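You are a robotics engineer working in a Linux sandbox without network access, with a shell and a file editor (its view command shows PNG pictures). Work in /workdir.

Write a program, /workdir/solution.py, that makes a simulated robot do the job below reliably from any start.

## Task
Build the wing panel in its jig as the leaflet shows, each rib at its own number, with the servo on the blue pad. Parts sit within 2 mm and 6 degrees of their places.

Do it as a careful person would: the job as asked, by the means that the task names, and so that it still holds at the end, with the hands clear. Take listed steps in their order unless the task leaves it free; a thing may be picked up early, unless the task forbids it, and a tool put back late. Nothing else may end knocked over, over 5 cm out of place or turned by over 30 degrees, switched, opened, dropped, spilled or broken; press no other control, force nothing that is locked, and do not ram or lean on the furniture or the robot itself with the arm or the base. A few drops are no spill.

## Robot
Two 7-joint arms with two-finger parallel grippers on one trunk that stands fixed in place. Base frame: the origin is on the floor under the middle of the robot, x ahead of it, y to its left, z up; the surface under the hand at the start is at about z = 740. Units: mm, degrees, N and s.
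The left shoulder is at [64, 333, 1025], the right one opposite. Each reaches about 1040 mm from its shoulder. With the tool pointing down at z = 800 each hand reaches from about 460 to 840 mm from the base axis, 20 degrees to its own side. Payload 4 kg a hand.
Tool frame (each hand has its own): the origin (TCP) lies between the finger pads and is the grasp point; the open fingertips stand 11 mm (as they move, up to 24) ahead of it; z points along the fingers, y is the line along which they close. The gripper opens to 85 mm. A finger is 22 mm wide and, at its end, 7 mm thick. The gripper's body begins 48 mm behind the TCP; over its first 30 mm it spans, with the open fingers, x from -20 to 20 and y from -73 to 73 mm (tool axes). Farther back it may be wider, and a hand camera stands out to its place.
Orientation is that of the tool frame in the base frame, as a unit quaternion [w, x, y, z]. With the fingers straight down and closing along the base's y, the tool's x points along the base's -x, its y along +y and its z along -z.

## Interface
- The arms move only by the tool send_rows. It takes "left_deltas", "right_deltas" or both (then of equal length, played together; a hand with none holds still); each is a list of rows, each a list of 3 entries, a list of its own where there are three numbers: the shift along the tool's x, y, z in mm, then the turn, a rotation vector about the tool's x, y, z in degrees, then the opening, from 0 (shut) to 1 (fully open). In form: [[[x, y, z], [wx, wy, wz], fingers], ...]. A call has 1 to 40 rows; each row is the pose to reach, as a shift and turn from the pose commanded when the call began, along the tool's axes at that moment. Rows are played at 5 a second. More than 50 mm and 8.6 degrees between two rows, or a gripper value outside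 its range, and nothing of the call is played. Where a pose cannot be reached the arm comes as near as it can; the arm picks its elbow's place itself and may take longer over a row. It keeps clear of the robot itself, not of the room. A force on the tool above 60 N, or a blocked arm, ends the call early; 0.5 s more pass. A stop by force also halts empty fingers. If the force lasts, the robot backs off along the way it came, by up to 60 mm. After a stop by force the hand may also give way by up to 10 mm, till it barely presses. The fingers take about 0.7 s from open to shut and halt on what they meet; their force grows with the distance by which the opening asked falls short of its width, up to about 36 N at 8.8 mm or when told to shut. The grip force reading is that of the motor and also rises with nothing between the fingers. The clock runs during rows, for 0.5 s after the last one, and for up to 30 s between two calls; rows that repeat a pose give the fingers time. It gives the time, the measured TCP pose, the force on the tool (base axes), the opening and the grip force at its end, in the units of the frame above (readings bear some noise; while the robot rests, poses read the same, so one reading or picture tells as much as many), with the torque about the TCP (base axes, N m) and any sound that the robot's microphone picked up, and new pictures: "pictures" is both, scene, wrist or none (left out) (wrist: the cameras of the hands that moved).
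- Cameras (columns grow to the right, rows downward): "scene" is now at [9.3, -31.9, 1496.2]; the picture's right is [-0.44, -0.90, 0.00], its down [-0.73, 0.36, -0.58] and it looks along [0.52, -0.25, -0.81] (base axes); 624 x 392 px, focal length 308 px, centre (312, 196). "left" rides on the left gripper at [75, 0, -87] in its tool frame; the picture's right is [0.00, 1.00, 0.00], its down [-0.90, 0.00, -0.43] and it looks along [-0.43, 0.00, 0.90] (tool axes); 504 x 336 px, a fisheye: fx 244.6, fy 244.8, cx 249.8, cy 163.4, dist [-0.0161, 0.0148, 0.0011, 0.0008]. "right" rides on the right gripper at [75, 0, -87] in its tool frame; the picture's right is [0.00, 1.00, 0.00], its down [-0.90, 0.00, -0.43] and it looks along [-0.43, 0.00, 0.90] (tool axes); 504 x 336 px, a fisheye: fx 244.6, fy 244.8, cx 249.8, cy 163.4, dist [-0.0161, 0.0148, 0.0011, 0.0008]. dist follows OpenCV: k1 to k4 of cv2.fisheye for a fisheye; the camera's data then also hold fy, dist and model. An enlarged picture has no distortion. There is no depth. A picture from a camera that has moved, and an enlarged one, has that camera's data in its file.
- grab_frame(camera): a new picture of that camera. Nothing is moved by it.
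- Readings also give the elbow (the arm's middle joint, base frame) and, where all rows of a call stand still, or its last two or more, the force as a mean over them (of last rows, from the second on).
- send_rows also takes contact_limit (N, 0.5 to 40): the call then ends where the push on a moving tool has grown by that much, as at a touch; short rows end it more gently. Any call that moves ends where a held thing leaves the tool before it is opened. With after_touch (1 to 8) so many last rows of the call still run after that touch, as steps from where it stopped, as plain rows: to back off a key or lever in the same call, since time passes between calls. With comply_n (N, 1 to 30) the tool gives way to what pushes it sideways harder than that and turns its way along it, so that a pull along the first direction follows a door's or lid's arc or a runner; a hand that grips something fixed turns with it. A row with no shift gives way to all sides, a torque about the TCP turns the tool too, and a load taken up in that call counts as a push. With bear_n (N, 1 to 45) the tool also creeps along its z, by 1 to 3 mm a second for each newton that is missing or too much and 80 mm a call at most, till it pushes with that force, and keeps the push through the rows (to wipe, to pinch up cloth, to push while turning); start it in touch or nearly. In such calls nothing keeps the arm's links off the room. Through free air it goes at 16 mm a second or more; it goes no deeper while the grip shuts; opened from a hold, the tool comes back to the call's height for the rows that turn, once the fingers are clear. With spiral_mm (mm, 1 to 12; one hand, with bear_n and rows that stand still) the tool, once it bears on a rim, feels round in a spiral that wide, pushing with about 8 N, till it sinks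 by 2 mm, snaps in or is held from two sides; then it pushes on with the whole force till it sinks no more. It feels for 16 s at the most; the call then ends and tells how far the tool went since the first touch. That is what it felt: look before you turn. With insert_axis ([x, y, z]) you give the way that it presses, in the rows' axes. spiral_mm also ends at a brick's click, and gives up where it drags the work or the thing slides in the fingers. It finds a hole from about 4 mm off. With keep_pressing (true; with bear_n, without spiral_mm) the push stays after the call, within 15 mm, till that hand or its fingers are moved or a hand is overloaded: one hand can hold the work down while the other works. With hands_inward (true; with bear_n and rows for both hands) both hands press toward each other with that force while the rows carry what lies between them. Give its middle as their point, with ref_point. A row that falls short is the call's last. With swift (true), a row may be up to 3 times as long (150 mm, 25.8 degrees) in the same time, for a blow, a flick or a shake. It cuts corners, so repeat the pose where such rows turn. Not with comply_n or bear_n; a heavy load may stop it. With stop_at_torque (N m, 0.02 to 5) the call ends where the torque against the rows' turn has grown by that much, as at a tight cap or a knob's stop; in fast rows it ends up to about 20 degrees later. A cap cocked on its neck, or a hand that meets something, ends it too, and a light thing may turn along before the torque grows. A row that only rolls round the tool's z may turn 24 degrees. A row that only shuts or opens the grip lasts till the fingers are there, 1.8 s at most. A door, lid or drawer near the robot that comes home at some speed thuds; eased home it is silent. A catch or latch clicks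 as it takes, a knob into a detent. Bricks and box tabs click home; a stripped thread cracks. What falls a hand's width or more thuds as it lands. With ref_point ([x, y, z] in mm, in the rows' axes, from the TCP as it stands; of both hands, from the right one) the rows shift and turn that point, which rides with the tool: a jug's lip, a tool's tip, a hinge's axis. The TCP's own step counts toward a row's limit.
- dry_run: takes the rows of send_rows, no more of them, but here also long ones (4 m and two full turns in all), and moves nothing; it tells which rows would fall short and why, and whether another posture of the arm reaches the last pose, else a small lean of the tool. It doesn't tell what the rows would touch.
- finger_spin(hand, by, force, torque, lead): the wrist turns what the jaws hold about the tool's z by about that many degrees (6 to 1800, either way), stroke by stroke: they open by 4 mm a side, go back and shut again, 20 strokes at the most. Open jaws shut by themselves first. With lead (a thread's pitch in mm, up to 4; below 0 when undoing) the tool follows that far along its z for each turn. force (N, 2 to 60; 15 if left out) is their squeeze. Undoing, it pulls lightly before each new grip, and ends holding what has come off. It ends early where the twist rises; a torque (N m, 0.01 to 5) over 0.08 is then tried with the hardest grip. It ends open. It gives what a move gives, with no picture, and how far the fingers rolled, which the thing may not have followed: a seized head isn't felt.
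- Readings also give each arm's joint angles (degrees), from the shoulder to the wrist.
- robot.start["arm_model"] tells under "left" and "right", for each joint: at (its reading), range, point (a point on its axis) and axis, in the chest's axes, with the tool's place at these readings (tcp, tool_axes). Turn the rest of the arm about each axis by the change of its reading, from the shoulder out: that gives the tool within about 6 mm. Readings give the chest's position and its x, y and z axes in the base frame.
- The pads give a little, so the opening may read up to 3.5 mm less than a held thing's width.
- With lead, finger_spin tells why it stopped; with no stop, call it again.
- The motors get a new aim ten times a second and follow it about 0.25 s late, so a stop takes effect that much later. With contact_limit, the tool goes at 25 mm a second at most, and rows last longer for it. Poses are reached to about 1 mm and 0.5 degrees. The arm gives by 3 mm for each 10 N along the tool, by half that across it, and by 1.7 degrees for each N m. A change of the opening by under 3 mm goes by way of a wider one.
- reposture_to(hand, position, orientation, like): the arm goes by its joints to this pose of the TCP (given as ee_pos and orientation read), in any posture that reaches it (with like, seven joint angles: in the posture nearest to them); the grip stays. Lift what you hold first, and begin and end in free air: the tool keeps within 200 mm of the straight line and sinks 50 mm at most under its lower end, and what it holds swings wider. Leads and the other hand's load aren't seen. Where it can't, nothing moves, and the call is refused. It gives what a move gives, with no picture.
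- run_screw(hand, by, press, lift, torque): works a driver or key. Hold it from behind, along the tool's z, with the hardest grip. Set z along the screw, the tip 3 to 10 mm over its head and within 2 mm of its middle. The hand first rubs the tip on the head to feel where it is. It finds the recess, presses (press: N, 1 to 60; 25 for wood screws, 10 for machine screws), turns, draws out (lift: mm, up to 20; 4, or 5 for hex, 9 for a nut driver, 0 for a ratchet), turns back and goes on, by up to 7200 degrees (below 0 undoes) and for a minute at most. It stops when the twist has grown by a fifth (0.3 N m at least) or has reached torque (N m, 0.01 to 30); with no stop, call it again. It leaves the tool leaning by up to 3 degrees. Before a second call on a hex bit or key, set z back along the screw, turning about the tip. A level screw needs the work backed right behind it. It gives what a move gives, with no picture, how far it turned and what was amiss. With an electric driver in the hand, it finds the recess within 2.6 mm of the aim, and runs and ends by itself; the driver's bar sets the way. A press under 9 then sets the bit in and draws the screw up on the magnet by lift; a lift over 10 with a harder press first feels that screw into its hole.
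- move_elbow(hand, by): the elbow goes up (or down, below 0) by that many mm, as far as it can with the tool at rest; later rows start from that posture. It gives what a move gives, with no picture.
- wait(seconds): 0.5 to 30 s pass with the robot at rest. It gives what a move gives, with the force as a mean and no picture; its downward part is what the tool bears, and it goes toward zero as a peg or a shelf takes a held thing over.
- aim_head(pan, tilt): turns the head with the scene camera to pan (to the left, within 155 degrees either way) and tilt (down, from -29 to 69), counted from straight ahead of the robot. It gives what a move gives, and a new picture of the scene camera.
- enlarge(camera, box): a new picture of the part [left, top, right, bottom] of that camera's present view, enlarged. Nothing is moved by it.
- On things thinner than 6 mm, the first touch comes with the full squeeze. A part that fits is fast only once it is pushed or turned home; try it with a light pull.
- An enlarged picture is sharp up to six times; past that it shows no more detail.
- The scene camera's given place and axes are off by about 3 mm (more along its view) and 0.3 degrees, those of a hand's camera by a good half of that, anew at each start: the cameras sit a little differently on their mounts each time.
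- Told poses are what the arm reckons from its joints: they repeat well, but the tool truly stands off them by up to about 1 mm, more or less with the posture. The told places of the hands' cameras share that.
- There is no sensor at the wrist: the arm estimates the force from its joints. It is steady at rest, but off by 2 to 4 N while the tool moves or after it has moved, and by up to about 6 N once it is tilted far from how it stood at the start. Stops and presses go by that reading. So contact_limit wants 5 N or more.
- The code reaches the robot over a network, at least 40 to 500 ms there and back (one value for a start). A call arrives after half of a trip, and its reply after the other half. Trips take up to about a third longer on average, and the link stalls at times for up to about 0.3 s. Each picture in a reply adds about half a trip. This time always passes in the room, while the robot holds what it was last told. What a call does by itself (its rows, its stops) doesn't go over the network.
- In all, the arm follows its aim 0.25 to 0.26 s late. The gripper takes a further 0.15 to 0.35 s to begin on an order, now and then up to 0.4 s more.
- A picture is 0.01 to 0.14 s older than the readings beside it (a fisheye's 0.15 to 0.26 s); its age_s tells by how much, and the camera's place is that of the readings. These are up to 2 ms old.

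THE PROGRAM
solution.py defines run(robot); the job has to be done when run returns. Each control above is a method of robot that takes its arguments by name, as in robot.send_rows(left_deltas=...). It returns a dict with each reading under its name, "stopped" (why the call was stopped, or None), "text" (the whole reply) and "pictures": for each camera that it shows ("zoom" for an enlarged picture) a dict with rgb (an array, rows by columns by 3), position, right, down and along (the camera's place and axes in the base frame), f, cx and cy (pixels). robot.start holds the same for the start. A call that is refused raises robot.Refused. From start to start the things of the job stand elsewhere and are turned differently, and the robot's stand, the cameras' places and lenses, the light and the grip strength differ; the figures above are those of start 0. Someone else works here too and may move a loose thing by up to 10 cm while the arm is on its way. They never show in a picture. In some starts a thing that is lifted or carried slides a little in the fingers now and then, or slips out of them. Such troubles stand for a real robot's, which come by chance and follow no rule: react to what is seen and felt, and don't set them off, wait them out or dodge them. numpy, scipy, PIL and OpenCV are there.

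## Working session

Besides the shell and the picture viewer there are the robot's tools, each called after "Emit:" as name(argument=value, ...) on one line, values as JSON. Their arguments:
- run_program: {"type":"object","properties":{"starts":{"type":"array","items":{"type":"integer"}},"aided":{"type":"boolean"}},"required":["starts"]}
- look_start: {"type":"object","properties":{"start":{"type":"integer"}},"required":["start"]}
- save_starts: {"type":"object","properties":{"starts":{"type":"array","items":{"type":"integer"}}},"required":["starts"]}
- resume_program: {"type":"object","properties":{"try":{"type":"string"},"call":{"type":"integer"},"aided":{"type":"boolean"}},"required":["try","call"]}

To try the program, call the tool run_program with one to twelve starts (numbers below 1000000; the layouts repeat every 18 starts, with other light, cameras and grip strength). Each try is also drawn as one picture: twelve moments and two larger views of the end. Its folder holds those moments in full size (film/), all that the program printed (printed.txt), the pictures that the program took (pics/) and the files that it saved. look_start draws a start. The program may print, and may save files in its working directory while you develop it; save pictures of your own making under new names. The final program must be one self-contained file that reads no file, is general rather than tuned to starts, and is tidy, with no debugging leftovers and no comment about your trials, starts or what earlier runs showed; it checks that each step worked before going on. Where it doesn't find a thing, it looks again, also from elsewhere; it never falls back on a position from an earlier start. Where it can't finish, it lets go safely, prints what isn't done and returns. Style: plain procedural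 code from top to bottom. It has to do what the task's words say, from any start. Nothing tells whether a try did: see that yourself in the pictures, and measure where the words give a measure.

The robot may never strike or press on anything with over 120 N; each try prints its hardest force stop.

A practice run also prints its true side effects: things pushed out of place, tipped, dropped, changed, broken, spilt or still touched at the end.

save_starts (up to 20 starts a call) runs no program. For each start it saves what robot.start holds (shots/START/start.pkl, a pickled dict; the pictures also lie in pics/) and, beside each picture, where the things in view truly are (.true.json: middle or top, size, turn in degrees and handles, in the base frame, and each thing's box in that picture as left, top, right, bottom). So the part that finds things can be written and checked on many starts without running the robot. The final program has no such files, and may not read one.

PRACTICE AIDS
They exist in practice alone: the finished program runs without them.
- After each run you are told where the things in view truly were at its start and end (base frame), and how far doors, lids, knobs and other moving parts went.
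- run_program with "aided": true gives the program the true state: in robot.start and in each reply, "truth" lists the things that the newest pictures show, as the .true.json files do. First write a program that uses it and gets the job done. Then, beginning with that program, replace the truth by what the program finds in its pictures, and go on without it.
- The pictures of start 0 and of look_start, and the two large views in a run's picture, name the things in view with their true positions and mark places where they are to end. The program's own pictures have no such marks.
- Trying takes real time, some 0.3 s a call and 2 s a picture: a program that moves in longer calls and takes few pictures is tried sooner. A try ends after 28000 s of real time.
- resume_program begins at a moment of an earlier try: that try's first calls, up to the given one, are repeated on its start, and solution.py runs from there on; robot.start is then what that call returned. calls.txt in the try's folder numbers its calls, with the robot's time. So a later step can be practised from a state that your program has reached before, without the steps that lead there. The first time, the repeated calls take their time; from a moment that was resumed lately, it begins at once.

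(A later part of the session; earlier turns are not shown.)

```bash
cd /workdir; cat src/f_look.py src/g_search.py
```

```text
# ---------------------------------------------------------------- looking

def hand_view(cell, hand, picture):
    """A view from a hand's picture, with the camera where it truly sits on the hand."""
    view = make_view(picture, cell['reply'])
    tool = tool_pose(cell, hand)
    view.update(told=view['pose'], pose=tool @ cell[hand]['mount'] @ inverse(tool) @ view['pose'])
    return view


def snap(cell, hand):
    return hand_view(cell, hand, cell['robot'].grab_frame(camera=hand)['pictures'][hand])


def zoom(cell, hand, view, points):
    """An enlarged view of the points, from the hand that has not moved since it gave view."""
    pixels = project(view, points)
    size = np.array(view['image'].shape[1::-1])
    half = np.clip(np.ptp(pixels, axis=0).max() / 2 + 8, 42, size[1] / 2)
    middle = np.clip((pixels.min(0) + pixels.max(0)) / 2, half, size - half)
    box = np.r_[middle - half, middle + half].astype(int).tolist()
    enlarged = hand_view(cell, hand, cell['robot'].enlarge(camera=hand, box=box)['pictures']['zoom'])
    enlarged['pose'] = view['pose'] @ inverse(view['told']) @ enlarged['told']
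    return enlarged


def camera_at(place, heading, tilt):
    """The pose of the tool that puts its camera at the place."""
    return shift(place) @ pointing(heading, tilt) @ shift(-CAMERA)


def fit_jig(cell, view, doubt):
    jig = cell['jig']
    return fit(jig, jig['pose'], doubt, [view], placed(cell)[1:], pivot=view['pose'][:3, 3])


def anchor(cell, view):
    """Refine where the camera was from how the jig shows in its picture."""
    found = fit_jig(cell, view, spread(1.2, 0.2))
    if found['share'] > 0.5 and found['count'] > 25:
        view['pose'] = cell['jig']['pose'] @ inverse(found['pose']) @ view['pose']
    return view


def look(cell, target, slant, along=None, distance=220.0):
    """A view of the target from the right hand. The line of sight leans as nearly as it can
    by slant (x and y, as sines), and the way along is laid across the picture."""
    obstacles = obstacle_points(placed(cell))
    now = swing_and_heading(cell['right']['aim'])[1]
    options = []
    for heading in range(-180, 180, 15):
        for tilt in (-20, -10, 0, 10, 20, 30, 40, 50, 60):
            sight = pointing(heading, tilt)[:3, :3] @ unit(np.array([-0.3, 0, 0.95]))
            cost = length(sight[:2] - slant) + abs(wrap(heading - now)) / 1500 + abs(tilt) / 600
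            cost += 0 if along is None else 0.4 * abs(np.cos(np.radians(heading - bearing(along))))
            options.append((cost, camera_at(target - distance * sight, heading, tilt)))
    for _, pose in sorted(options, key=lambda option: option[0]):
        if reachable(cell, 'right', pose) and min(clearance(cell, pose, 85, obstacles)) > 20:
            travel(cell, 'right', pose, opening=85)
            return [anchor(cell, snap(cell, 'right'))]
    return []


# ---------------------------------------------------------------- finding the jig

def jig_guesses(cell, view):
    """Poses of the jig at which its orange holders and blue pad line up with a view."""
    cells = np.stack(np.meshgrid(np.arange(150, 1050, 3.0), np.arange(-900, 900, 3.0)), -1)
    pixels = project(view, np.insert(cells, 2, BENCH - TABLE + 13, -1))
    red, green, blue = np.moveaxis(sample(view['image'], pixels) + 8, -1, 0)
    shown = in_picture(view, pixels)
    orange = cv2.blur(np.clip(2 * np.log(red / green) - 0.6, 0, 1) * shown * (green > blue), (3, 3))
    bluish = cv2.blur(np.clip(2 * np.log(blue / red) - 0.2, 0, 1) * shown * (blue > green), (5, 5))
    marks = [(orange, holder) for holder in cell['jig']['holders']] + [(bluish, PAD[:3, 3])]
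    guesses = []
    for angle in range(-180, 180, 2):
        score = 0
        for colour, mark in marks:
            x, y, _ = np.round(apply(yaw(angle), mark) / 3).astype(int)
            score = score + np.roll(np.minimum(colour, 0.5), (-y, -x), (0, 1))
        best = np.unravel_index(np.argmax(score), score.shape)
        guesses.append((score[best], shift(*cells[best], BENCH - TABLE) @ yaw(angle)))
    return [pose for _, pose in sorted(guesses, key=lambda guess: -guess[0])[:3]]


def find_jig(cell):
    """Look over the bench from one place after another until the jig shows."""
    jig = cell['jig']
    for x, y in ((520, -320), (520, -560), (520, -80), (680, -320), (520, 120)):
        move(cell, 'right', camera_at([x, y, BENCH + 430], 0, 20), opening=85)
        view = snap(cell, 'right')
        fits = [fit(jig, guess, spread(5, (0.3, 0.3, 1.5)), [view], []) for guess in jig_guesses(cell, view)]
        best = max(fits, key=lambda found: found['share'] * found['count'])
        if best['share'] > 0.5 and best['count'] > 120:
            jig['pose'] = best['pose']
            return True
    return False


def calibrate(cell):
    """Measure the jig, and how the right camera sits on its hand, from three sides and a touch."""
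    jig, arm = cell['jig'], cell['right']
    sights = []
    for heading, x, y in ((-90, 40, -40), (90, 40, 40), (0, 70, 0)):
        move(cell, 'right', jig['pose'] @ camera_at([x, y, 250], heading, 12))
        view = snap(cell, 'right')
        found = fit_jig(cell, view, spread(4, 0.5))
        if found['share'] > 0.5:
            sights.append((tool_pose(cell, 'right'), found['pose']))
    touched = touch_board(cell)

    def misfits(steps):
        pose, mount = nudge(steps[:6], jig['pose'][:3, 3]) @ jig['pose'], nudge(steps[6:], CAMERA)
        errors = [steps[6:9] / 2.5, steps[9:] / 0.25, pose[2, :2] / 0.001]
        for tool, seen in sights:
            error = inverse(pose) @ tool @ mount @ inverse(tool) @ seen
            errors += [error[:3, 3] / 0.4, turn_of(error) / 0.1]
        if touched is not None:
            errors.append([apply(inverse(pose), touched)[2] / 0.1])
        return np.concatenate(errors)

    steps = least_squares(misfits, np.zeros(12)).x
    jig['pose'] = nudge(steps[:6], jig['pose'][:3, 3]) @ jig['pose']
    arm['mount'] = nudge(steps[6:], CAMERA)
    return len(sights) > 1


def touch_board(cell):
    """The point at which the shut fingertips feel the board."""
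    spot = cell['jig']['pose'] @ shift(-20, -19, 12 + fingertip(0)) @ pointing(0)
    travel(cell, 'right', spot, opening=0)
    touched = creep(cell, 'right', raised(spot, -22), limit=6)
    tip = apply(tool_pose(cell, 'right'), [0, 0, fingertip(0)])
    move(cell, 'right', raised(spot, 60))
    return tip if touched else None

# ---------------------------------------------------------------- colours
# A tone is log(red / green), log(blue / green) and the log of the brightness, all three
# counted from the green mat. Each material has a line of tones between its shade and its light.

TONES = dict(mat=[(-0.05, -0.02, -0.6), (0.07, 0.02, 0.4)],
             grey=[(0.37, 0.13, 0.35), (0.39, 0.11, 1.3)],
             walnut=[(0.72, -0.35, -0.8), (0.58, 0.02, 0.4)],
             red=[(1.3, -0.15, -0.6), (1.0, 0.04, 0.45)],
             balsa=[(0.5, -0.2, 0.3), (0.45, -0.03, 1.1)],
             ply=[(0.6, -0.02, 0.25), (0.61, -0.27, -0.55), (0.52, -0.18, 0.3), (0.5, -0.14, 0.9)],
             spruce=[(0.57, -0.45, 0.2), (0.52, -0.28, 0.95)],
             carbon=[(0.34, 0.15, -0.9), (0.35, 0.15, 0.1)],
             blue=[(-0.5, 0.35, -0.7), (-0.3, 0.55, 0.9)])
TONE_SPREAD = dict(red=(0.17, 0.1, 0.2), blue=(0.3, 0.15, 0.3), walnut=(0.07, 0.1, 0.2), mat=(0.09, 0.06, 0.2))


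def tones(view):
    if 'tones' not in view:
        red, green, blue = np.moveaxis(np.log(cv2.GaussianBlur(view['image'], (0, 0), 0.6) + 4), -1, 0)
        tone = np.stack([red - green, blue - green, (red + green + blue) / 3], -1)
        mat = tone[(tone[..., 0] < -0.18) & (tone[..., 1] < -0.1) & (tone[..., 2] > 3.3)]
        view['tones'] = tone - np.median(mat, 0) if len(mat) > 1500 else None
    return view['tones']


def tone_distance(tone, colour):
    scale = np.array(TONE_SPREAD.get(colour, (0.055, 0.07, 0.2)))
    line = np.array(TONES[colour]) / scale
    distances = []
    for start, way in zip(line, np.diff(line, axis=0)):
        offsets = tone / scale - start
        distances.append(length(offsets - np.clip(offsets @ way / (way @ way), 0, 1)[..., None] * way))
    return np.min(distances, 0)


def looks_like(tone, colour):
    distance = tone_distance(tone, colour)
    return (distance < 2.6) & (distance < tone_distance(tone, 'mat')) & (distance < tone_distance(tone, 'grey'))


def colour_share(part, pose, views, others):
    """How much of the part's middle, where it shows, has the part's colour."""
    points, found = apply(pose, part['core']), []
    for view in views:
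        pixels = project(view, points)
        shown = in_picture(view, pixels) & ~hidden(view['pose'][:3, 3], points, view['hands'] + others, 0.5)
        if tones(view) is not None:
            found += list(looks_like(sample(tones(view), pixels[shown]), part['colour']))
    return np.mean(found) if found else 0.0


# ---------------------------------------------------------------- searching

def blind_spots(view, things):
    """The pixels that show one of the things."""
    mask = np.zeros(view['image'].shape[:2], np.uint8)
    for thing in things:
        for solid in thing.get('masks', thing['solids']):
            size = solid['high'] - solid['low']
            axis = np.argmax(size)
            count = int(size[axis] / 25) + 1
            steps = (CORNERS + np.arange(count)[:, None, None] * np.eye(3)[axis]) / np.insert([1, 1], axis, count)
            pieces = apply(thing['pose'] @ solid['pose'], solid['low'] + steps * size)
            ahead = ((pieces - view['pose'][:3, 3]) @ view['pose'][:3, 2]).min(1) > 0
            for piece in project(view, pieces[ahead]):
                cv2.fillConvexPoly(mask, cv2.convexHull(piece.astype(np.int32)), 1)
    return cv2.dilate(mask, np.ones((5, 5), np.uint8))


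def coloured_points(cell, part, views, middle):
    """Points around middle (jig axes) that show the part's colour from several sides
    and belong to nothing known."""
    steps = np.arange(-260, 260, 2.0)
    points = np.stack(np.meshgrid(middle[0] + steps, middle[1] + steps, np.arange(TABLE + 2, 48, 2.5)), -1).reshape(-1, 3)
    points = points[(points[:, 2] > ground_height(points) + 1) & (ground_height(points) > -100) & (points[:, 0] < 340)]
    points = apply(cell['jig']['pose'], points)
    votes = np.zeros((len(points), 2))
    for view in views[::-1]:
        if tones(view) is None or view['dist'] is None:
            continue
        seeing = blind_spots(view, placed(cell, [part]) + view['hands']) == 0
        like = (looks_like(tones(view), part['colour']) & (seeing | (part['colour'] == 'blue'))).astype(np.float32)
        pixels = project(view, points)
        shown = in_picture(view, pixels) & (length(points - view['pose'][:3, 3]) < 450)
        found = sample(np.dstack([cv2.dilate(like, np.ones((2, 2))), seeing]).astype(np.float32), pixels + 0.5)
        votes += shown[:, None] * np.c_[found[:, 0] > 0.4, (found[:, 0] <= 0.4) & (found[:, 1] > 0.9)]
        keep = votes[:, 1] <= 1 + votes[:, 0] / 2
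        points, votes = points[keep], votes[keep]
    return points[(votes[:, 0] >= 2) & (votes[:, 0] >= 3 * votes[:, 1])]


def line_guesses(part, points):
    """Poses that lay the part's length along rows of the points, the fullest row first."""
    span, radius = part['size'][0], max(3.0, part['size'][1:].max() / 3)
    points = points[RANDOM.permutation(len(points))[:4000]]
    guesses = []
    while len(guesses) < 3 and len(points) > 15:
        first, second = points[RANDOM.integers(len(points), size=(2, 20000))]
        apart = length(second - first)
        pairs = np.nonzero((apart > 0.3 * span) & (apart < span) & (np.abs(second - first)[:, 2] < 0.5 * apart))[0]
        best, row = 0, None
        for pair in pairs[:700]:
            offsets = points - (first[pair] + second[pair]) / 2
            along = offsets @ unit(second[pair] - first[pair])
            near = (np.sum(offsets ** 2, 1) - along ** 2 < radius ** 2) & (np.abs(along) < span - apart[pair] / 2)
            score = len(np.unique(along[near] // 8)) * 8 / span + 0.05 * np.log(near.sum())
            if score > best:
                best, row = score, near
        if best < 0.55:
            break
        middle = points[row].mean(0)
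        way = np.linalg.svd(points[row] - middle, full_matrices=False)[2][0]
        ends = np.percentile((points[row] - middle) @ way, [1, 99])
        slack = max(0, span - np.ptp(ends)) / 2
        for slide in np.linspace(-slack, slack, 1 + 2 * int(slack / 8)) if slack > 8 else [0]:
            guesses.append(shift(middle + (ends.mean() + slide) * way) @ yaw(bearing(way)) @ pitch(-np.degrees(np.arcsin(way[2]))))
        offsets = (points - middle - np.outer((points - middle) @ way, way)) * (1, 1, 0.3)
        points = points[(length(offsets) > 1.5 * radius) | (np.abs((points - middle) @ way) > span / 2 + 10)]
    return guesses


def blob_guesses(cell, points):
    """Upright poses at the thickest cluster of points that is not the pad."""
    local = apply(inverse(cell['jig']['pose'] @ PAD), points)
    points = points[np.any(np.abs(local) > (24, 18, 99), 1) | (local[:, 2] > 6)]
    points = points[RANDOM.permutation(len(points))[:1500]]
    if len(points) < 20:
        return []
    near = length(points[:, None] - points) < 16
    return [shift(points[near[np.argmax(near.sum(1))]].mean(0) - 2 * UP)]


def attitudes(part, pose):
    """The ways in which the part may lie along a pose."""
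    if part['kind'] == 'servo':
        return [pose @ yaw(angle) for angle in range(0, 180, 20)]
    if part['kind'] == 'top':
        return [pose, pose @ roll(45)]
    ends = END_FOR_END[:1] if part['kind'] == 'comb' else END_FOR_END
    angles = (0, 90, 180, 270) if part['kind'] == 'edge' else (0, 40, 90, 180, 270, 320)
    return [pose @ end @ roll(angle) for end in ends for angle in angles]


def best_match(cell, parts, guesses, views, shifts):
    """Which of the parts, lying in which way along one of the guesses, matches the views best."""
    best = dict(score=0.0)
    for part in parts:
        others = placed(cell, [part])
        turns = (10, 10, 10) if part['kind'] == 'servo' else (12, 1.2 * SPAN / part['size'][0], 1.0)
        for guess in guesses:
            for pose in attitudes(part, guess):
                found = fit(part, pose, spread(shifts, turns, guess), views, others)
                corners = apply(inverse(cell['jig']['pose']) @ found['pose'], part['handle'])
                sunk = max(0, np.max(ground_height(corners) - corners[:, 2]) - 1.5)
                score = found['share'] * min(1, found['count'] / 40) - 0.03 * sunk
                if score > best['score']:
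                    score *= 0.6 + 0.4 * min(1, colour_share(part, found['pose'], views, others) / 0.6)
                if score > best['score']:
                    best = dict(found, score=score, part=part)
    return best


def close_views(cell, part, pose):
    """Views and enlargements of the part from both sides."""
    along, views = pose[:3, 0], []
    across = unit(np.cross(along, UP))
    reach = min(part['size'][0] / 2, 85) + 12
    for side in (-1, 1):
        middle = pose[:3, 3] + side * along * max(0, part['size'][0] / 2 - 60 if part['size'][0] == SPAN else 0)
        slant = 0.5 * across * side - (0.3 * along * side if part['size'][0] == SPAN else 0)
        for view in look(cell, (middle + pose[:3, 3]) / 2, slant[:2], along, 200):
            views += [view, zoom(cell, 'right', view, [middle - reach * along, middle + reach * along])]
    return views


def confirm(cell, part, views, doubt=2.0):
    """Refine the pose of a part where the views show it; forget it where they show that it has gone."""
    turns = np.degrees(doubt / (part['size'][0] / 2))
    others = placed(cell, [part])
    found = fit(part, part['pose'], spread(doubt, (3, turns, turns), part['pose']), views, others)
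    if found['count'] < 40:
        return False
    there = found['share'] > 0.45 and colour_share(part, found['pose'], views, others) > 0.25
    part['last'], part['pose'] = part['pose'], found['pose'] if there else None
    return there


def look_round(cell, middle):
    """Views of a place (jig axes) from four sides; parts that have gone from there are forgotten."""
    target, views = apply(cell['jig']['pose'], [*middle, -10]), []
    for slant in ((0.45, 0), (0, 0.45), (-0.35, 0), (0, -0.45)):
        views += look(cell, target, slant, distance=250)
    for part in placed(cell)[1:]:
        if length(part['pose'][:2, 3] - target[:2]) < 170:
            confirm(cell, part, views)
    return views


def search(cell, part, views=()):
    """Look for a lost part, first around where it was last and then all over the bench."""
    last = np.clip(apply(inverse(cell['jig']['pose']), part['last'][:3, 3])[:2], (-120, -520), (110, 340))
    places = [(20, y) for y in (-500, -300, -100, 100, 320)] + [(-120, y) for y in (-350, -100, 150)] + [(60, -700)]
    views = list(views)
    for middle in [last] + sorted(places, key=lambda place: length(place - last)):
        views += look_round(cell, middle)
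        for _ in range(3):
            points = coloured_points(cell, part, views, middle)
            guesses = blob_guesses(cell, points) if part['kind'] == 'servo' else line_guesses(part, points)
            near = [view for view in views if guesses and length(view['pose'][:3, 3] - guesses[0][:3, 3]) < 380]
            rough = best_match(cell, [part], guesses, near[-5:], (4, 2.5, 3.5)) if near else dict(score=0)
            if rough['score'] < 0.3:
                break
            lost = [other for other in cell['parts'] if other['pose'] is None and other['colour'] == part['colour']]
            close = close_views(cell, part, rough['pose'])
            line = level_line(rough['pose']) if part['kind'] != 'servo' else rough['pose']
            found = best_match(cell, [part] + [other for other in lost if other is not part], [line], close + near[-2:], (3, 1.5, 2))
            if found['score'] < 0.45:
                break
            found['part']['pose'] = found['pose']
            if found['part'] is part:
                return True
    return False


def level_line(pose):
    """The pose along the same line, with its y axis level."""
    return shift(pose[:3, 3]) @ yaw(bearing(pose[:3, 0])) @ pitch(-np.degrees(np.arcsin(pose[2, 0])))
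```

```bash
cd /workdir; cat src/h_grasp.py src/i_seat.py src/k_run.py
```

```text
# ---------------------------------------------------------------- choosing a grip
# A grip is the pose of the part in the axes of the tool that holds it.

def goal_for(cell, part, grip, width, obstacles):
    """The pose at its place in which the right hand can set the part down with this grip."""
    goals = []
    for alike in part['alike']:
        goal = cell['jig']['pose'] @ part['place'] @ alike
        tool = goal @ inverse(grip)
        if tool[2, 2] < -0.75 and abs(tool[2, 1]) < 0.15 and all(reachable(cell, 'right', raised(tool, z)) for z in (0, 35)):
            if min(clearance(cell, tool, width + 3, obstacles)) > 0.3:
                goals.append((abs(wrap(bearing(tool[:3, 0]) - 60)), goal))
    return min(goals, key=lambda goal: goal[0])[1] if goals else None


def grasp_options(part):
    """Ways to take the part from above, the plainest first."""
    upright = inverse(level_line(part['pose'])) @ part['pose']
    rolled = np.degrees(np.arctan2(upright[2, 1], upright[1, 1]))
    half, bulk = part['size'][0] / 2, part['size'][1:].max()
    best_spot = 68 - half if part['kind'] == 'rib' else 0
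    spots = best_spot + np.arange(-18, 19) * (5.0 if part['kind'] == 'rib' else 9.5)
    spots = [0.0] if part['kind'] == 'servo' else spots[np.abs(spots) < half]
    options = []
    for quarter in (0, 90, 180, 270):
        slope = wrap(rolled + quarter)
        for lean in (0, slope / 2, slope):
            slack = slope - lean
            if abs(lean) < 48 and abs(slack) < (46 if part['kind'] == 'top' else 28):
                options += [(abs(lean) / 10 + abs(slack) * bulk / 150 + abs(spot - best_spot) / 30 + abs(tilt) / 9,
                             quarter, slack, spot, heading, tilt)
                            for spot in spots for heading in (0, 180) for tilt in (-30, -20, -10, 0, 8, 16, 24, 34, 46)]
    return sorted(options)


def grasp_poses(part, quarter, slack, spot, heading, tilt):
    """The tool's pose, the part's pose once the pads have squared it up, and the room it takes."""
    near = part['handle'][np.abs(part['handle'][:, 0] - spot) < 11]
    seen, squared = apply(roll(slack - quarter), near), apply(roll(-quarter), near)
    middle = (seen.min(0) + seen.max(0)) / 2
    depth = max(seen[:, 2].min() - (2.5 if part['kind'] == 'edge' else 1.0), seen[:, 2].max() - part['bite'])
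    width, frame = np.ptp(squared[:, 1]), part['pose'] @ roll(quarter - slack)
    tool = frame @ shift(spot, middle[1], depth) @ pointing(heading, tilt) @ shift(0, 0, -fingertip(width))
    held = frame @ shift((middle - (squared.min(0) + squared.max(0)) / 2) * (0, 1, 1)) @ roll(-quarter)
    return dict(tool=tool, held=held, width=width, span=np.ptp(seen[:, 1]),
                bite=seen[:, 2].max() - depth + 11 * abs(np.sin(np.radians(tilt))))


def plan_grasp(cell, part, more=np.zeros((0, 3))):
    """The best way for the right hand to take the part; None if there is no room for the fingers."""
    others = obstacle_points(placed(cell, [part]))
    around = np.concatenate([others, more, obstacle_points([part])])
    around = around[length(around - part['pose'][:3, 3]) < part['size'][0] / 2 + 220]
    best = None
    for cost, *option in grasp_options(part):
        if best is not None and cost >= best['cost']:
            break
        grasp = grasp_poses(part, *option)
        if grasp['tool'][2, 2] > -0.6 or not all(
                reachable(cell, 'right', grasp['tool'] @ shift(0, 0, z)) for z in (0, -45)):
            continue
        floor = clearance(cell, grasp['tool'], grasp['width'], around[:0])[1]
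        lift = max(0, -floor)
        tool = raised(grasp['tool'], lift)
        if grasp['bite'] - lift < 2.2:
            continue
        room, opening = max((min(3.5, clearance(cell, tool, grasp['span'] + spare, around)[0]) + spare / 100,
                             grasp['span'] + spare) for spare in (12, 8, 4.5))
        if room < 0.8:
            continue
        grip = inverse(tool) @ grasp['held']
        cost += max(0, 3 - room) + (15 if goal_for(cell, part, grip, grasp['width'], others) is None else 0)
        cost += abs(twist(cell, 'right', tool)) / 150 + max(0, lift - 3) / 2
        if best is None or cost < best['cost']:
            best = dict(cost=cost, tool=tool, grip=grip, width=grasp['width'], opening=opening, grounded=floor < 0.8)
    return best


# ---------------------------------------------------------------- taking and carrying

def holding(cell, hand):
    return cell[hand]['opening'] == 0 and finger_gap(cell, hand) > 1.2


def shut_on(cell, hand, width):
    """Shut the fingers; whether they have met something of about that width."""
    set_fingers(cell, hand, 0)
    return max(1.2, width - 3.8) < finger_gap(cell, hand) < width + 1.8


def let_go(cell, hand, opening, back=45.0):
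    set_fingers(cell, hand, opening)
    move(cell, hand, cell[hand]['aim'] @ shift(0, 0, -back), step=15)


def take(cell, part, grasp):
    """Go in along the fingers from the pose above the grasp, and shut them on the part."""
    tool = grasp['tool']
    move(cell, 'right', tool @ shift(0, 0, -24), step=15)
    stopped = creep(cell, 'right', raised(tool, -4) if grasp['grounded'] else tool, limit=6 if grasp['grounded'] else 8)
    if stopped and tool_pose(cell, 'right')[2, 3] > tool[2, 3] + 3:
        let_go(cell, 'right', grasp['opening'])
        raise Setback('the fingers met something')
    if not shut_on(cell, 'right', grasp['width']):
        let_go(cell, 'right', grasp['opening'])
        raise Setback('the fingers missed')
    sunk = (inverse(tool) @ tool_pose(cell, 'right'))[2, 3] * (not grasp['grounded'])
    part.update(grip=shift(0, 0, -sunk) @ grasp['grip'], last=part['pose'], pose=None)


def pick(cell, part, grasp):
    """Look at the part once more from just above it, and take it."""
    travel(cell, 'right', grasp['tool'] @ shift(0, 0, -45), grasp['opening'])
    turns = np.degrees(2 / part['size'][0])
    found = fit(part, part['pose'], spread((1, 1.5, 0.7), (1, turns / 2, 2 * turns), level_line(part['pose'])),
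                [snap(cell, 'right')], placed(cell, [part]))
    if found['count'] > 12 and found['share'] < 0.4:
        raise Setback('it has moved')
    tool = found['pose'] @ inverse(part['pose']) @ grasp['tool']
    sideways = (tool[:3, 3] - grasp['tool'][:3, 3]) @ grasp['tool'][:3, 1]
    take(cell, part, dict(grasp, tool=grasp['tool'] @ shift(0, sideways, 0)))


def check_hold(cell, part):
    part['last'] = tool_pose(cell, 'right') @ part['grip']
    if not holding(cell, 'right'):
        raise Setback('it slipped out of the fingers')


def haul(cell, part, pose, step=35.0):
    """Move the held part to a pose."""
    stopped = move(cell, 'right', pose @ inverse(part['grip']), step=step, pivot=part['grip'][:3, 3])
    check_hold(cell, part)
    if stopped:
        raise Setback('it ran into something')


def aloft(cell, part, pose):
    """The pose, raised if need be so that the part passes over everything."""
    top = obstacle_points(placed(cell, [part]))[:, 2].max()
    return raised(pose, max(0, top + 12 - apply(pose, part['edges'][:, 0])[:, 2].min()))


def carry(cell, part, pose):
    """Lift the held part, draw it away from the leaflet and take it to above the pose."""
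    now = aloft(cell, part, cell['right']['aim'] @ part['grip'])
    haul(cell, part, now, step=12)
    beyond = apply(inverse(cell['jig']['pose']), now[:3, 3])[0] + part['size'][0] / 2 - 205
    if beyond > 0:
        haul(cell, part, shift(-beyond * cell['jig']['pose'][:3, 0]) @ now)
    haul(cell, part, aloft(cell, part, pose))


def put_aside(cell, part):
    """Lay the held part down on the nearest free and level ground."""
    jig, obstacles = cell['jig']['pose'], obstacle_points(placed(cell, [part]))
    now = inverse(jig) @ tool_pose(cell, 'right') @ part['grip']
    attitude = roll(90 * np.round(turn_of(inverse(level_line(now)) @ now)[0] / 90))
    taken = cKDTree(apply(inverse(jig), obstacles)[:, :2])
    spots = [(np.hypot(x - now[0, 3], y - now[1, 3]) + abs(wrap(angle - bearing(now[:3, 0]))) + abs(y) / 3, x, y, angle)
             for x in range(-120, 130, 20) for y in range(-640, 420, 12) for angle in (0, 90, 180, 270)]
    for _, x, y, angle in sorted(spots):
        pose = shift(x, y, 0) @ yaw(angle) @ attitude
        points = apply(pose, part['edges'][::3, 0])
        ground = ground_height(np.concatenate([points + (8, 8, 0), points - (8, 8, 0)]))
        if np.ptp(ground) > 0 or ground[0] < TABLE or points[:, 0].max() > 215 or taken.query(points[:, :2])[0].min() < 22:
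            continue
        pose = jig @ raised(pose, ground[0] - points[:, 2].min())
        tool = pose @ inverse(part['grip'])
        if reachable(cell, 'right', tool) and clearance(cell, tool, finger_gap(cell, 'right') + 8, obstacles)[0] > 3:
            carry(cell, part, pose)
            haul(cell, part, raised(pose, 14), step=15)
            creep(cell, 'right', raised(tool, -6), limit=6)
            part['pose'] = pose
            break
    let_go(cell, 'right', finger_gap(cell, 'right') + 8)


def lying_on(cell, part):
    """A loose part that lies across this one, if there is one."""
    own = apply(part['pose'], part['core'])
    for other in placed(cell, [part])[1:]:
        offsets = apply(other['pose'], other['core'])[:, None] - own
        if misplacement(cell, other) > 3 and np.any((length(offsets[..., :2]) < 3.2) & (offsets[..., 2] > 2.8)):
            return other
    return None


# ---------------------------------------------------------------- gripping anew

def measure_held(cell, hand, part, views, unsure):
    """Refine the grip from views of the held part."""
    tool = tool_pose(cell, hand)
    others = placed(cell, [part])
    for scale in (unsure, 3 * unsure):
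        turn = np.degrees(scale / part['size'][0]) * 3
        doubt = spread((scale, 0.7, scale), (0.6, turn, 0.35), tool)
        found = fit(part, tool @ part['grip'], doubt, views, others, pivot=apply(tool, [0, 0, 18]), tries=150)
        if found['share'] > 0.5:
            part['grip'] = inverse(tool) @ found['pose']
            return found['pose']
    raise Setback('it does not show in the fingers')


def plan_turnover(cell, part):
    """Poses for passing the part to the left hand, which takes it by one end and rolls it upright."""
    slope, half = 30.0, part['size'][0] / 2
    held_at = apply(inverse(part['grip']), [0, 0, 20])[0]
    ends = sorted((-1, 1), key=lambda end: -abs(end * half - held_at))
    for end, (x, y) in [(end, spot) for end in ends for spot in ((20, 130), (-40, 200), (80, 60), (20, 280))]:
        line = cell['jig']['pose'] @ shift(x, y, 0) @ yaw(90 * end) @ pitch(-slope * end)
        quarter = min((0, 90, 180, 270), key=lambda angle: (line @ roll(angle) @ inverse(part['grip']))[2, 2])
        offered = aloft(cell, part, raised(line @ roll(quarter), -100))
        offered = raised(offered, 12 + max(0, part['size'][0] < SPAN and 20))
        stub = part['handle'][end * part['handle'][:, 0] > half - 18]
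        middle = np.r_[end * (half - 18), (stub.min(0) + stub.max(0))[1:] / 2]
        for flip in (0, 180):
            hold = shift(middle) @ yaw(90 + 90 * end) @ pointing(0, 90) @ yaw(flip) @ shift(0, 0, -fingertip(5))
            taking = offered @ hold
            giving = taking @ yaw(end * quarter)
            yield dict(offered=offered, hold=hold, taking=taking, giving=giving, width=np.ptp(stub[:, 1]))

# ---------------------------------------------------------------- setting a part in the jig

ENTRY = dict(comb=7.0, edge=6.0, rib=13.0, servo=19.0, top=5.5)
RETRIES = [(0, 0), (0, 0), (0.35, 0.4), (-0.35, -0.4), (0.35, -0.5), (-0.35, 0.5)]


def offsets_from(part, pose, goal):
    """How far the part's edge points are from where they belong, in the axes of the goal."""
    points = part['edges'][:, 0]
    return apply(inverse(goal) @ pose, points) - points


def nearest_goal(cell, part, pose):
    goals = [cell['jig']['pose'] @ part['place'] @ alike for alike in part['alike']]
    return min(goals, key=lambda goal: length(turn_of(inverse(goal) @ pose)))


def misplacement(cell, part):
    """The largest distance of any point of the part from its place."""
    if part['pose'] is None:
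        return np.inf
    return length(offsets_from(part, part['pose'], nearest_goal(cell, part, part['pose']))).max()


def heights(cell, part, pose):
    """How far the points along the middle of the part are above their seat."""
    goal = nearest_goal(cell, part, pose)
    return (apply(pose, part['core']) - apply(goal, part['core']))[:, 2]


def seated(cell, part):
    if part['pose'] is None:
        return False
    error = inverse(nearest_goal(cell, part, part['pose'])) @ part['pose']
    return (length(error[:3, 3]) < 1.5 and length(turn_of(error)) < 4.5 and misplacement(cell, part) < 2.8
            and heights(cell, part, part['pose']).max() < 0.9)


def watch(cell, part):
    """Bring the left hand's camera to where it sees the part's place from the side."""
    jig = cell['jig']['pose']
    x, y, _ = part['place'][:3, 3]
    if part['size'][0] == SPAN:
        poses = [camera_at([side, 270, 210], -90, 50) for side in (max(x - 190, -150), x - 125, min(x + 130, 145), x - 60)]
    else:
        poses = [camera_at([30, max(250, y + 260), 200], -90, 65)]
    pose = next((jig @ pose for pose in poses if reachable(cell, 'left', jig @ pose)), jig @ poses[-1])
    if length(cell['left']['aim'][:3, 3] - pose[:3, 3]) > 5:
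        move(cell, 'left', pose, opening=85)
        view = snap(cell, 'left')
        found = fit_jig(cell, view, spread(3, 0.4))
        if found['share'] > 0.45:
            correction, tool = jig @ inverse(found['pose']), tool_pose(cell, 'left')
            cell['left']['mount'] = inverse(tool) @ correction @ tool @ cell['left']['mount']
            view['pose'] = correction @ view['pose']
        cell['watch'] = view


def both_views(cell, part, pose):
    """The right hand's view, and the left hand's enlargement of the part and what is under it."""
    points = apply(pose, part['edges'][:, 0])
    points = np.concatenate([points + (0, 0, 8), points - (0, 0, 35), points + (12, 12, 0), points - (12, 12, 0)])
    return [anchor(cell, snap(cell, 'right')), anchor(cell, zoom(cell, 'left', cell['watch'], points))]


def measure_in_right(cell, part, unsure):
    check_hold(cell, part)
    return measure_held(cell, 'right', part, both_views(cell, part, part['last']), unsure)


def lower(cell, part, goal):
    """Line the held part up above its seat and let it down till it bears; whether it is home."""
    along = cell['jig']['pose'][:3, 0] * (part['kind'] == 'rib')
    hover = shift(0.5 * along) @ raised(goal, ENTRY[part['kind']] + 3)
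    for _ in range(3):
        haul(cell, part, hover, step=10)
        before = part['grip']
        measure_in_right(cell, part, 0.8)
        if length(offsets_from(part, part['grip'], before)).max() < 0.6:
            break
    stages = [(0.5, ENTRY[part['kind']] + 1.5), (0.5, 8.5), (-0.15, 6.5), (-0.1, -7)] if along.any() else [
        (0, ENTRY[part['kind']] + 1.5), (0, -7)]
    path = []
    for (ahead, high), (last_ahead, low) in zip(stages, stages[1:]):
        for t in np.linspace(0, 1, int((high - low) / 1.5) + 2)[:-1]:
            step = (ahead + t * (last_ahead - ahead)) * along + (high + t * (low - high)) * UP
            path.append(shift(step) @ goal @ inverse(part['grip']))
    follow(cell, 'right', path, contact_limit=10)
    return heights(cell, part, measure_in_right(cell, part, 1.0)).max() < 1.0


def seat(cell, part):
    """Carry the held part to its place, set it in and let go; whether the grip allowed that."""
    obstacles, width = obstacle_points(placed(cell, [part])), finger_gap(cell, 'right')
    goal = goal_for(cell, part, part['grip'], width, obstacles)
    if goal is None:
        return False
    carry(cell, part, raised(goal, ENTRY[part['kind']] + 8))
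    watch(cell, part)
    measure_in_right(cell, part, 2.0)
    for x, y in RETRIES:
        if goal_for(cell, part, part['grip'], width - 2, obstacles) is None:
            return False
        if lower(cell, part, shift(cell['jig']['pose'][:3, :3] @ (x, y, 0)) @ goal):
            break
        haul(cell, part, raised(part['last'], ENTRY[part['kind']]), step=5)
    else:
        raise Setback('it does not go in')
    part['pose'] = tool_pose(cell, 'right') @ part['grip']
    let_go(cell, 'right', width + 4.5, back=50)
    confirm(cell, part, both_views(cell, part, part['pose']), 1.0)
    return True

# ---------------------------------------------------------------- the job

def make_cell(robot):
    steps = make_steps()
    parts = [part for step in steps for part in step]
    cell = dict(robot=robot, reply=robot.start, jig=make_jig(parts), parts=parts)
    for hand in ('left', 'right'):
        shoulder = np.add(robot.start['arm_model'][hand]['point'][1], robot.start['chest position'])
        cell[hand] = dict(aim=told_pose(robot.start, hand), opening=85.0, shoulder=shoulder, mount=np.eye(4))
    return cell


def survey(cell):
    """See which parts are on their rests, and search for the others."""
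    jig, views = cell['jig']['pose'], []
    for x, y, slant in ((10, 320, (0, 0.4)), (10, 320, (0, -0.3)), (20, -320, (0, 0.3)), (20, -320, (0, -0.4))):
        views += look(cell, apply(jig, [x, y, 0]), slant, jig[:3, 0])
    for part in cell['parts']:
        part['last'] = part['pose'] = jig @ part['rack']
    for part in cell['parts']:
        if part['kind'] == 'servo' or not confirm(cell, part, views, 1.0) or length(part['pose'][:3, 3] - part['last'][:3, 3]) > 2.2:
            part['pose'] = None
    for part in cell['parts']:
        if part['pose'] is None:
            search(cell, part)


def locate(cell, part):
    """Make sure where the part is now."""
    if part['pose'] is not None:
        pose = part['pose']
        across = unit(np.cross(pose[:3, 0], UP))[:2]
        views = [view for side in (-0.35, 0.35) for view in look(cell, pose[:3, 3], side * across, pose[:3, 0], 190)]
        if confirm(cell, part, views):
            return True
        part.update(last=pose, pose=None)
    return search(cell, part)


def fetch(cell, part):
    """Take the part into the right hand, after clearing away what lies on it."""
    above = lying_on(cell, part)
    grasp = plan_grasp(cell, above or part)
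    if grasp is None:
        raise Setback('there is no room for the fingers')
    pick(cell, above or part, grasp)
    if above:
        put_aside(cell, above)
        raise Setback('something lay on it')


def recover(cell):
    """Lay down what the right hand still holds, and take both hands out of the way."""
    park_left(cell)
    held = [part for part in cell['parts'] if part['pose'] is None and 'grip' in part]
    try:
        if held and holding(cell, 'right'):
            put_aside(cell, held[0])
    except Setback:
        pass
    for part in held:
        del part['grip']


def install(cell, part):
    for _ in range(10):
        try:
            park_left(cell)
            if not locate(cell, part):
                return False
            if not seated(cell, part):
                fetch(cell, part)
                if not seat(cell, part):
                    raise Setback('the grip does not suit')
                del part['grip']
            if seated(cell, part):
                return True
        except Setback as trouble:
            print(f"{part['name']}: {trouble}")
            recover(cell)
    return False


def run(robot):
    cell = make_cell(robot)
    park_left(cell)
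    if not find_jig(cell) or not calibrate(cell):
        print('Not done: the jig was not found.')
        return
    survey(cell)
    for part in cell['parts']:
        if not install(cell, part):
            print('Not done:', part['name'])
            break
    park_left(cell)
    travel(cell, 'right', cell['jig']['pose'] @ shift(-40, -150, 220) @ pointing(0), opening=85)
```

```bash
cd /workdir; cat dev/tail.py dev/off.py dev/show.py dev/build.py
```

```text
# ---- development logging
import pickle as _pk, time as _time
np.set_printoptions(precision=2, suppress=True, linewidth=200)
_S = dict(n=0, cell=None, f=None)
def log(*a):
    if _S['f'] is None: _S['f'] = open('log.txt', 'w')
    t = _S['cell']['reply']['time_s'] if _S['cell'] else 0
    _S['f'].write('%6.1f ' % t + ' '.join(str(x) for x in a) + '\n'); _S['f'].flush()
def _rel(cell, pose):
    j = cell['jig']['pose']
    p = pose if j is None else inverse(j) @ pose
    return p
def _diff(A, B):
    D = inverse(B) @ A; return np.r_[A[:3, 3] - B[:3, 3], B[:3, :3] @ turn_of(D)]
_play = play
def play(cell, hand, path, **options):
    _S['cell'] = cell
    s = _play(cell, hand, path, **options); r = cell['reply']
    p = _rel(cell, path[-1]); sw, hd = swing_and_heading(p)
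    extra = [l[:160] for l in r['text'].split('\n') if 'sound' in l or 'short by' in l or 'heard' in l]
    log('   .', hand[0], len(path), np.round(p[:3, 3], 1), 'h%.0f s%.0f' % (hd, length(sw)), 'res', np.round(_diff(tool_pose(cell, hand), path[-1]), 1), 'F', r[hand + '_force'], 'gap', r[hand + '_finger_gap'], (s or '')[11:70], *extra)
    return s
_hand_view = hand_view
def hand_view(cell, hand, picture):
    _S['cell'] = cell
    v = _hand_view(cell, hand, picture); _S['n'] += 1; v['id'] = _S['n']
    state = {k: x for k, x in cell['reply'].items() if k not in ('pictures', 'text', 'arm_model')}
    _pk.dump(dict(picture, state=state, hand=hand, fixed=v['pose'], jig=cell['jig']['pose'], poses={p['name']: p['pose'] for p in cell['parts']}), open('v%03d.pkl' % _S['n'], 'wb'))
    log('   view', _S['n'], hand, 'zoom' if v['dist'] is None else '')
    return v
def _J(cell, pose):
    if pose is None: return None
    p = inverse(cell['jig']['pose']) @ pose; l = level_line(p)
    return '%s y%.1f p%.1f r%.0f' % (np.round(p[:3, 3], 1), bearing(p[:3, 0]), np.degrees(np.arcsin(p[2, 0])), turn_of(inverse(l) @ p)[0])
def _err(cell, part, pose):
    return np.round(_diff(pose, nearest_goal(cell, part, pose)), 2)
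def _wrap(name, after=None, before=None):
    f = globals()[name]
    def g(*a, **k):
        if before: before(*a, **k)
        try: r = f(*a, **k)
        except Setback as e:
            if not getattr(e, 'logged', 0): log('SETBACK in', name, e); e.logged = 1
            raise
        if after: after(r, *a, **k)
        return r
    globals()[name] = g
_lastfit = {}
_wrap('fit', lambda r, *a, **k: _lastfit.update(r))
_wrap('anchor', lambda r, *a: log('   anchor %.2f %d' % (_lastfit['share'], _lastfit['count'])) if _lastfit['share'] < 0.6 else None)
_wrap('confirm', lambda r, cell, part, *a, **k: log('  confirm', part['name'], r, '%.2f %d' % (_lastfit['share'], _lastfit['count']), _J(cell, part['pose'])))
_wrap('best_match', lambda r, cell, parts, guesses, *a: log('  match', [p['name'] for p in parts], len(guesses), '->', r.get('part', {}).get('name'), '%.2f %.2f' % (r['score'], r.get('share', 0)), _J(cell, r.get('pose'))))
_wrap('search', lambda r, cell, part, *a: log('SEARCHED', part['name'], r, _J(cell, part['pose'])), lambda cell, part, *a: log('SEARCH', part['name']))
_wrap('plan_grasp', lambda r, cell, part, *a, **k: log('  grasp', part['name'], r and ('cost %.1f open %.1f w %.1f' % (r['cost'], r['opening'], r['width']), r['grounded'], np.round(apply(inverse(r['grip']), [0, 0, 24]), 1), 'h%.0f s%.0f' % (swing_and_heading(r['tool'])[1], length(swing_and_heading(r['tool'])[0])))))
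_wrap('measure_held', lambda r, cell, hand, part, *a: log('  held', hand[0], '%.2f %d' % (_lastfit['share'], _lastfit['count']), 'err', _err(cell, part, r), 'tip', np.round(apply(inverse(part['grip']), [0, 0, 24]), 1)))
_wrap('lower', lambda r, cell, part, *a: log(' LOWER', part['name'], r))
for _n in ('take', 'pick', 'haul', 'put_aside', 'fetch'): _wrap(_n)
_wrap('seat', lambda r, cell, part: log(' SEAT', part['name'], r, part['pose'] is not None and _err(cell, part, part['pose']), seated(cell, part)))
_wrap('install', lambda r, cell, part: log('INSTALLED', part['name'], r), lambda cell, part: log('=====', part['name']))
_wrap('calibrate', lambda r, cell: log('JIG', cell['jig']['pose'][:3, 3], turn_of(cell['jig']['pose']), 'mount', apply(cell['right']['mount'], CAMERA) - CAMERA))
import sys, glob, pickle, json, time
sys.path.insert(0,'/workdir/dev')
for f in sorted(glob.glob('/workdir/src/[a-y]_*.py')): exec(compile(open(f).read(), f, 'exec'))
from tools import hstack, vstack
np.set_printoptions(precision=2, suppress=True, linewidth=200)
def lv(f):
    p=pickle.load(open(f+'.pkl','rb')); v=make_view(p,p['state']); v['state']=p['state']; v['name']=f; return v
def draw(view, items, others=(), scale=2, crop=None):
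    im=cv2.resize(view['image'][:,:,::-1].clip(0,255).astype(np.uint8),None,fx=scale,fy=scale,interpolation=cv2.INTER_CUBIC)
    for thing,pose,col in items:
        e,o=visible_edges(view,thing,pose,[t for t in others if t is not thing])
        for (u,v),k in zip(project(view,e[:,0])*scale-.5,o):
            cv2.circle(im,(int(u*16),int(v*16)),16 if k else 10,col if k else (255,255,255),-1,cv2.LINE_AA,4)
    if crop is not None: im=im[int(crop[1]*scale):int(crop[3]*scale),int(crop[0]*scale):int(crop[2]*scale)]
    return im
def draw_hands(view,scale=2):
    im=cv2.resize(view['image'][:,:,::-1].clip(0,255).astype(np.uint8),None,fx=scale,fy=scale,interpolation=cv2.INTER_CUBIC)
    im=np.clip(im*1.6,0,255).astype(np.uint8)
    for h in view['hands']:
        for s in h['solids']:
            P=apply(h['pose'],edge_points(s,1.0)[:,0]); P=P[(P-view['pose'][:3,3])@view['pose'][:3,2]>5]
            for u,v in project(view,P)*scale:
                if 0<u<2000 and 0<v<2000: cv2.circle(im,(int(u),int(v)),1,(0,255,0),-1)
    return im
def ortho(view,T,ur,vr,res,axes=(0,2),w=0,grid=5,lab=10,gain=1.0):
    us=np.arange(ur[0],ur[1],1/res); vs=np.arange(vr[1],vr[0],-1/res)
    P=np.zeros((len(vs),len(us),3))+w; P[...,axes[0]]=us[None]; P[...,axes[1]]=vs[:,None]
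    im=cv2.remap(view['image'],(project(view,apply(T,P))-.5).astype(np.float32),None,cv2.INTER_CUBIC)
    out=np.clip(im[:,:,::-1]*gain,0,255).astype(np.uint8).copy()
    if grid:
        for u in np.arange(np.ceil(ur[0]/grid)*grid,ur[1],grid):
            for v in np.arange(np.ceil(vr[0]/grid)*grid,vr[1],grid):
                cv2.drawMarker(out,(int(round((u-ur[0])*res)),int(round((vr[1]-v)*res))),(255,255,0),cv2.MARKER_CROSS,3,1)
        for u in np.arange(np.ceil(ur[0]/lab)*lab,ur[1],lab): cv2.putText(out,'%d'%u,(int((u-ur[0])*res)-8,11),0,.4,(255,0,0),1)
        for v in np.arange(np.ceil(vr[0]/lab)*lab,vr[1],lab): cv2.putText(out,'%d'%v,(0,int((vr[1]-v)*res)+4),0,.4,(255,0,0),1)
    return out
def grid_save(ims,cols,f='/workdir/v/m.png'):
    cv2.imwrite(f,vstack([hstack(ims[i:i+cols]) for i in range(0,len(ims),cols)]))
def diff(A,B):
    D=inverse(B)@A; return np.r_[A[:3,3]-B[:3,3],B[:3,:3]@turn_of(D)]
def load_view(run,n):
    p=pickle.load(open('/workdir/runs/%s/v%03d.pkl'%(run,n),'rb')); v=make_view(p,p['state']); v['pose']=p['fixed']; v['state']=p['state']; v['jig']=p['jig']; v['poses']=p['poses']; v['hand']=p['hand']; v['id']=n; return v
def bgr(v,label=None):
    im=v['image'][:,:,::-1].clip(0,255).astype(np.uint8).copy()
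    cv2.putText(im,str(label if label is not None else v.get('id','')),(3,14),0,.5,(0,255,255),1); return im
def off_cell(jig=None,poses=None):
    steps=make_steps(); cell=dict(jig=make_jig(sum(steps,[])),steps=steps,parts=sum(steps,[])); cell['jig']['pose']=jig
    for h,sg in(('left',1),('right',-1)): cell[h]=dict(shoulder=np.array([62,334*sg,1025.]),mount=np.eye(4),opening=85.)
    for p in cell['parts']: p['pose']=(poses or {}).get(p['name'])
    return cell
def P(cell,name): return [p for p in cell['parts'] if p['name']==name][0]
exec(open('/workdir/dev/off.py').read())
run,cols=sys.argv[1],int(sys.argv[2]); ns=[]
for a in sys.argv[3:]:
    ns+= list(range(int(a.split('-')[0]),int(a.split('-')[1])+1)) if '-' in a else [int(a)]
grid_save([bgr(load_view(run,n)) for n in ns],cols)
import sys, glob
parts=[open(f).read() for f in sorted(glob.glob('/workdir/src/[a-z]_*.py'))]
text=parts[0].rstrip('\n')+'\n'
for p in parts[1:]: text+='\n\n'+p.strip('\n')+'\n'
for f in sys.argv[1:]: text+='\n\n'+open('/workdir/dev/'+f+'.py').read()
open('/workdir/solution.py','w').write(text)
print(len(text.split('\n')),'lines')
```

```bash
cd /workdir; python3 dev/build.py tail; python3 -c "import solution"
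```

```text
1508 lines
```

Emit:
run_program(starts=[3])

```text
start 3: the program ran to its end; ended at 1841 s after 1168 calls; force stops 0; side effects: none; picture: runs/013_start3/film.png
truly, at the start (base frame, mm): leading edge strip middle [540.0, -612.0, 765.0], turned -180.0 degrees; dark comb spar middle [540.0, -643.0, 767.0], turned -180.0 degrees; red comb spar middle [540.0, -672.0, 765.0], turned -180.0 degrees; trailing edge strip middle [540.0, -708.0, 763.0], turned -180.0 degrees; carbon spar middle [540.0, -744.0, 763.0], turned -180.0 degrees; spruce stringer middle [540.0, -773.0, 763.0], turned -180.0 degrees; spruce stringer middle [540.0, -802.0, 763.0], turned -180.0 degrees; wing rib middle [622.0, -75.0, 767.0], turned -90.0 degrees; wing rib middle [622.0, 5.0, 767.0], turned -90.0 degrees; wing rib middle [622.0, -115.0, 767.0], turned -90.0 degrees; wing rib middle [622.0, -35.0, 767.0], turned -90.0 degrees; wing rib middle [438.0, -15.0, 767.0], turned -90.0 degrees; wing rib middle [438.0, -95.0, 767.0], turned -90.0 degrees; wing rib middle [438.0, 25.0, 767.0], turned -90.0 degrees; wing rib middle [438.0, -135.0, 767.0], turned -90.0 degrees; wing rib middle [438.0, -55.0, 767.0], turned -90.0 degrees
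truly, at the end (base frame, mm): leading edge strip middle [474.0, -379.0, 781.0], turned -90.0 degrees; dark comb spar middle [520.0, -380.0, 783.0], turned -90.0 degrees; red comb spar middle [573.0, -380.0, 781.0], turned 90.0 degrees; trailing edge strip middle [635.0, -380.0, 779.0], turned -99.0 degrees; carbon spar middle [540.0, -744.0, 763.0], turned -180.0 degrees; spruce stringer middle [540.0, -773.0, 763.0], turned -180.0 degrees; spruce stringer middle [540.0, -802.0, 763.0], turned -180.0 degrees; wing rib middle [564.0, -228.0, 787.0], turned -90.0 degrees; wing rib middle [561.0, -266.0, 787.0], turned -90.0 degrees; wing rib middle [558.0, -304.0, 787.0], turned -90.0 degrees; wing rib middle [555.0, -341.0, 787.0], turned -90.0 degrees; wing rib middle [552.0, -380.0, 787.0], turned -90.0 degrees; wing rib middle [549.0, -418.0, 787.0], turned -90.0 degrees; wing rib middle [546.0, -455.0, 787.0], turned -90.0 degrees; wing rib middle [543.0, -493.0, 787.0], turned -90.0 degrees; wing rib middle [540.0, -532.0, 787.0], turned -90.0 degrees
servo: it does not go in
servo: the grip does not suit
servo: it does not go in
servo: it does not go in
servo: it does not go in
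servo: it does not go in
servo: the grip does not suit
servo: it does not go in
servo: it does not go in
servo: it does not go in
Not done: servo
```

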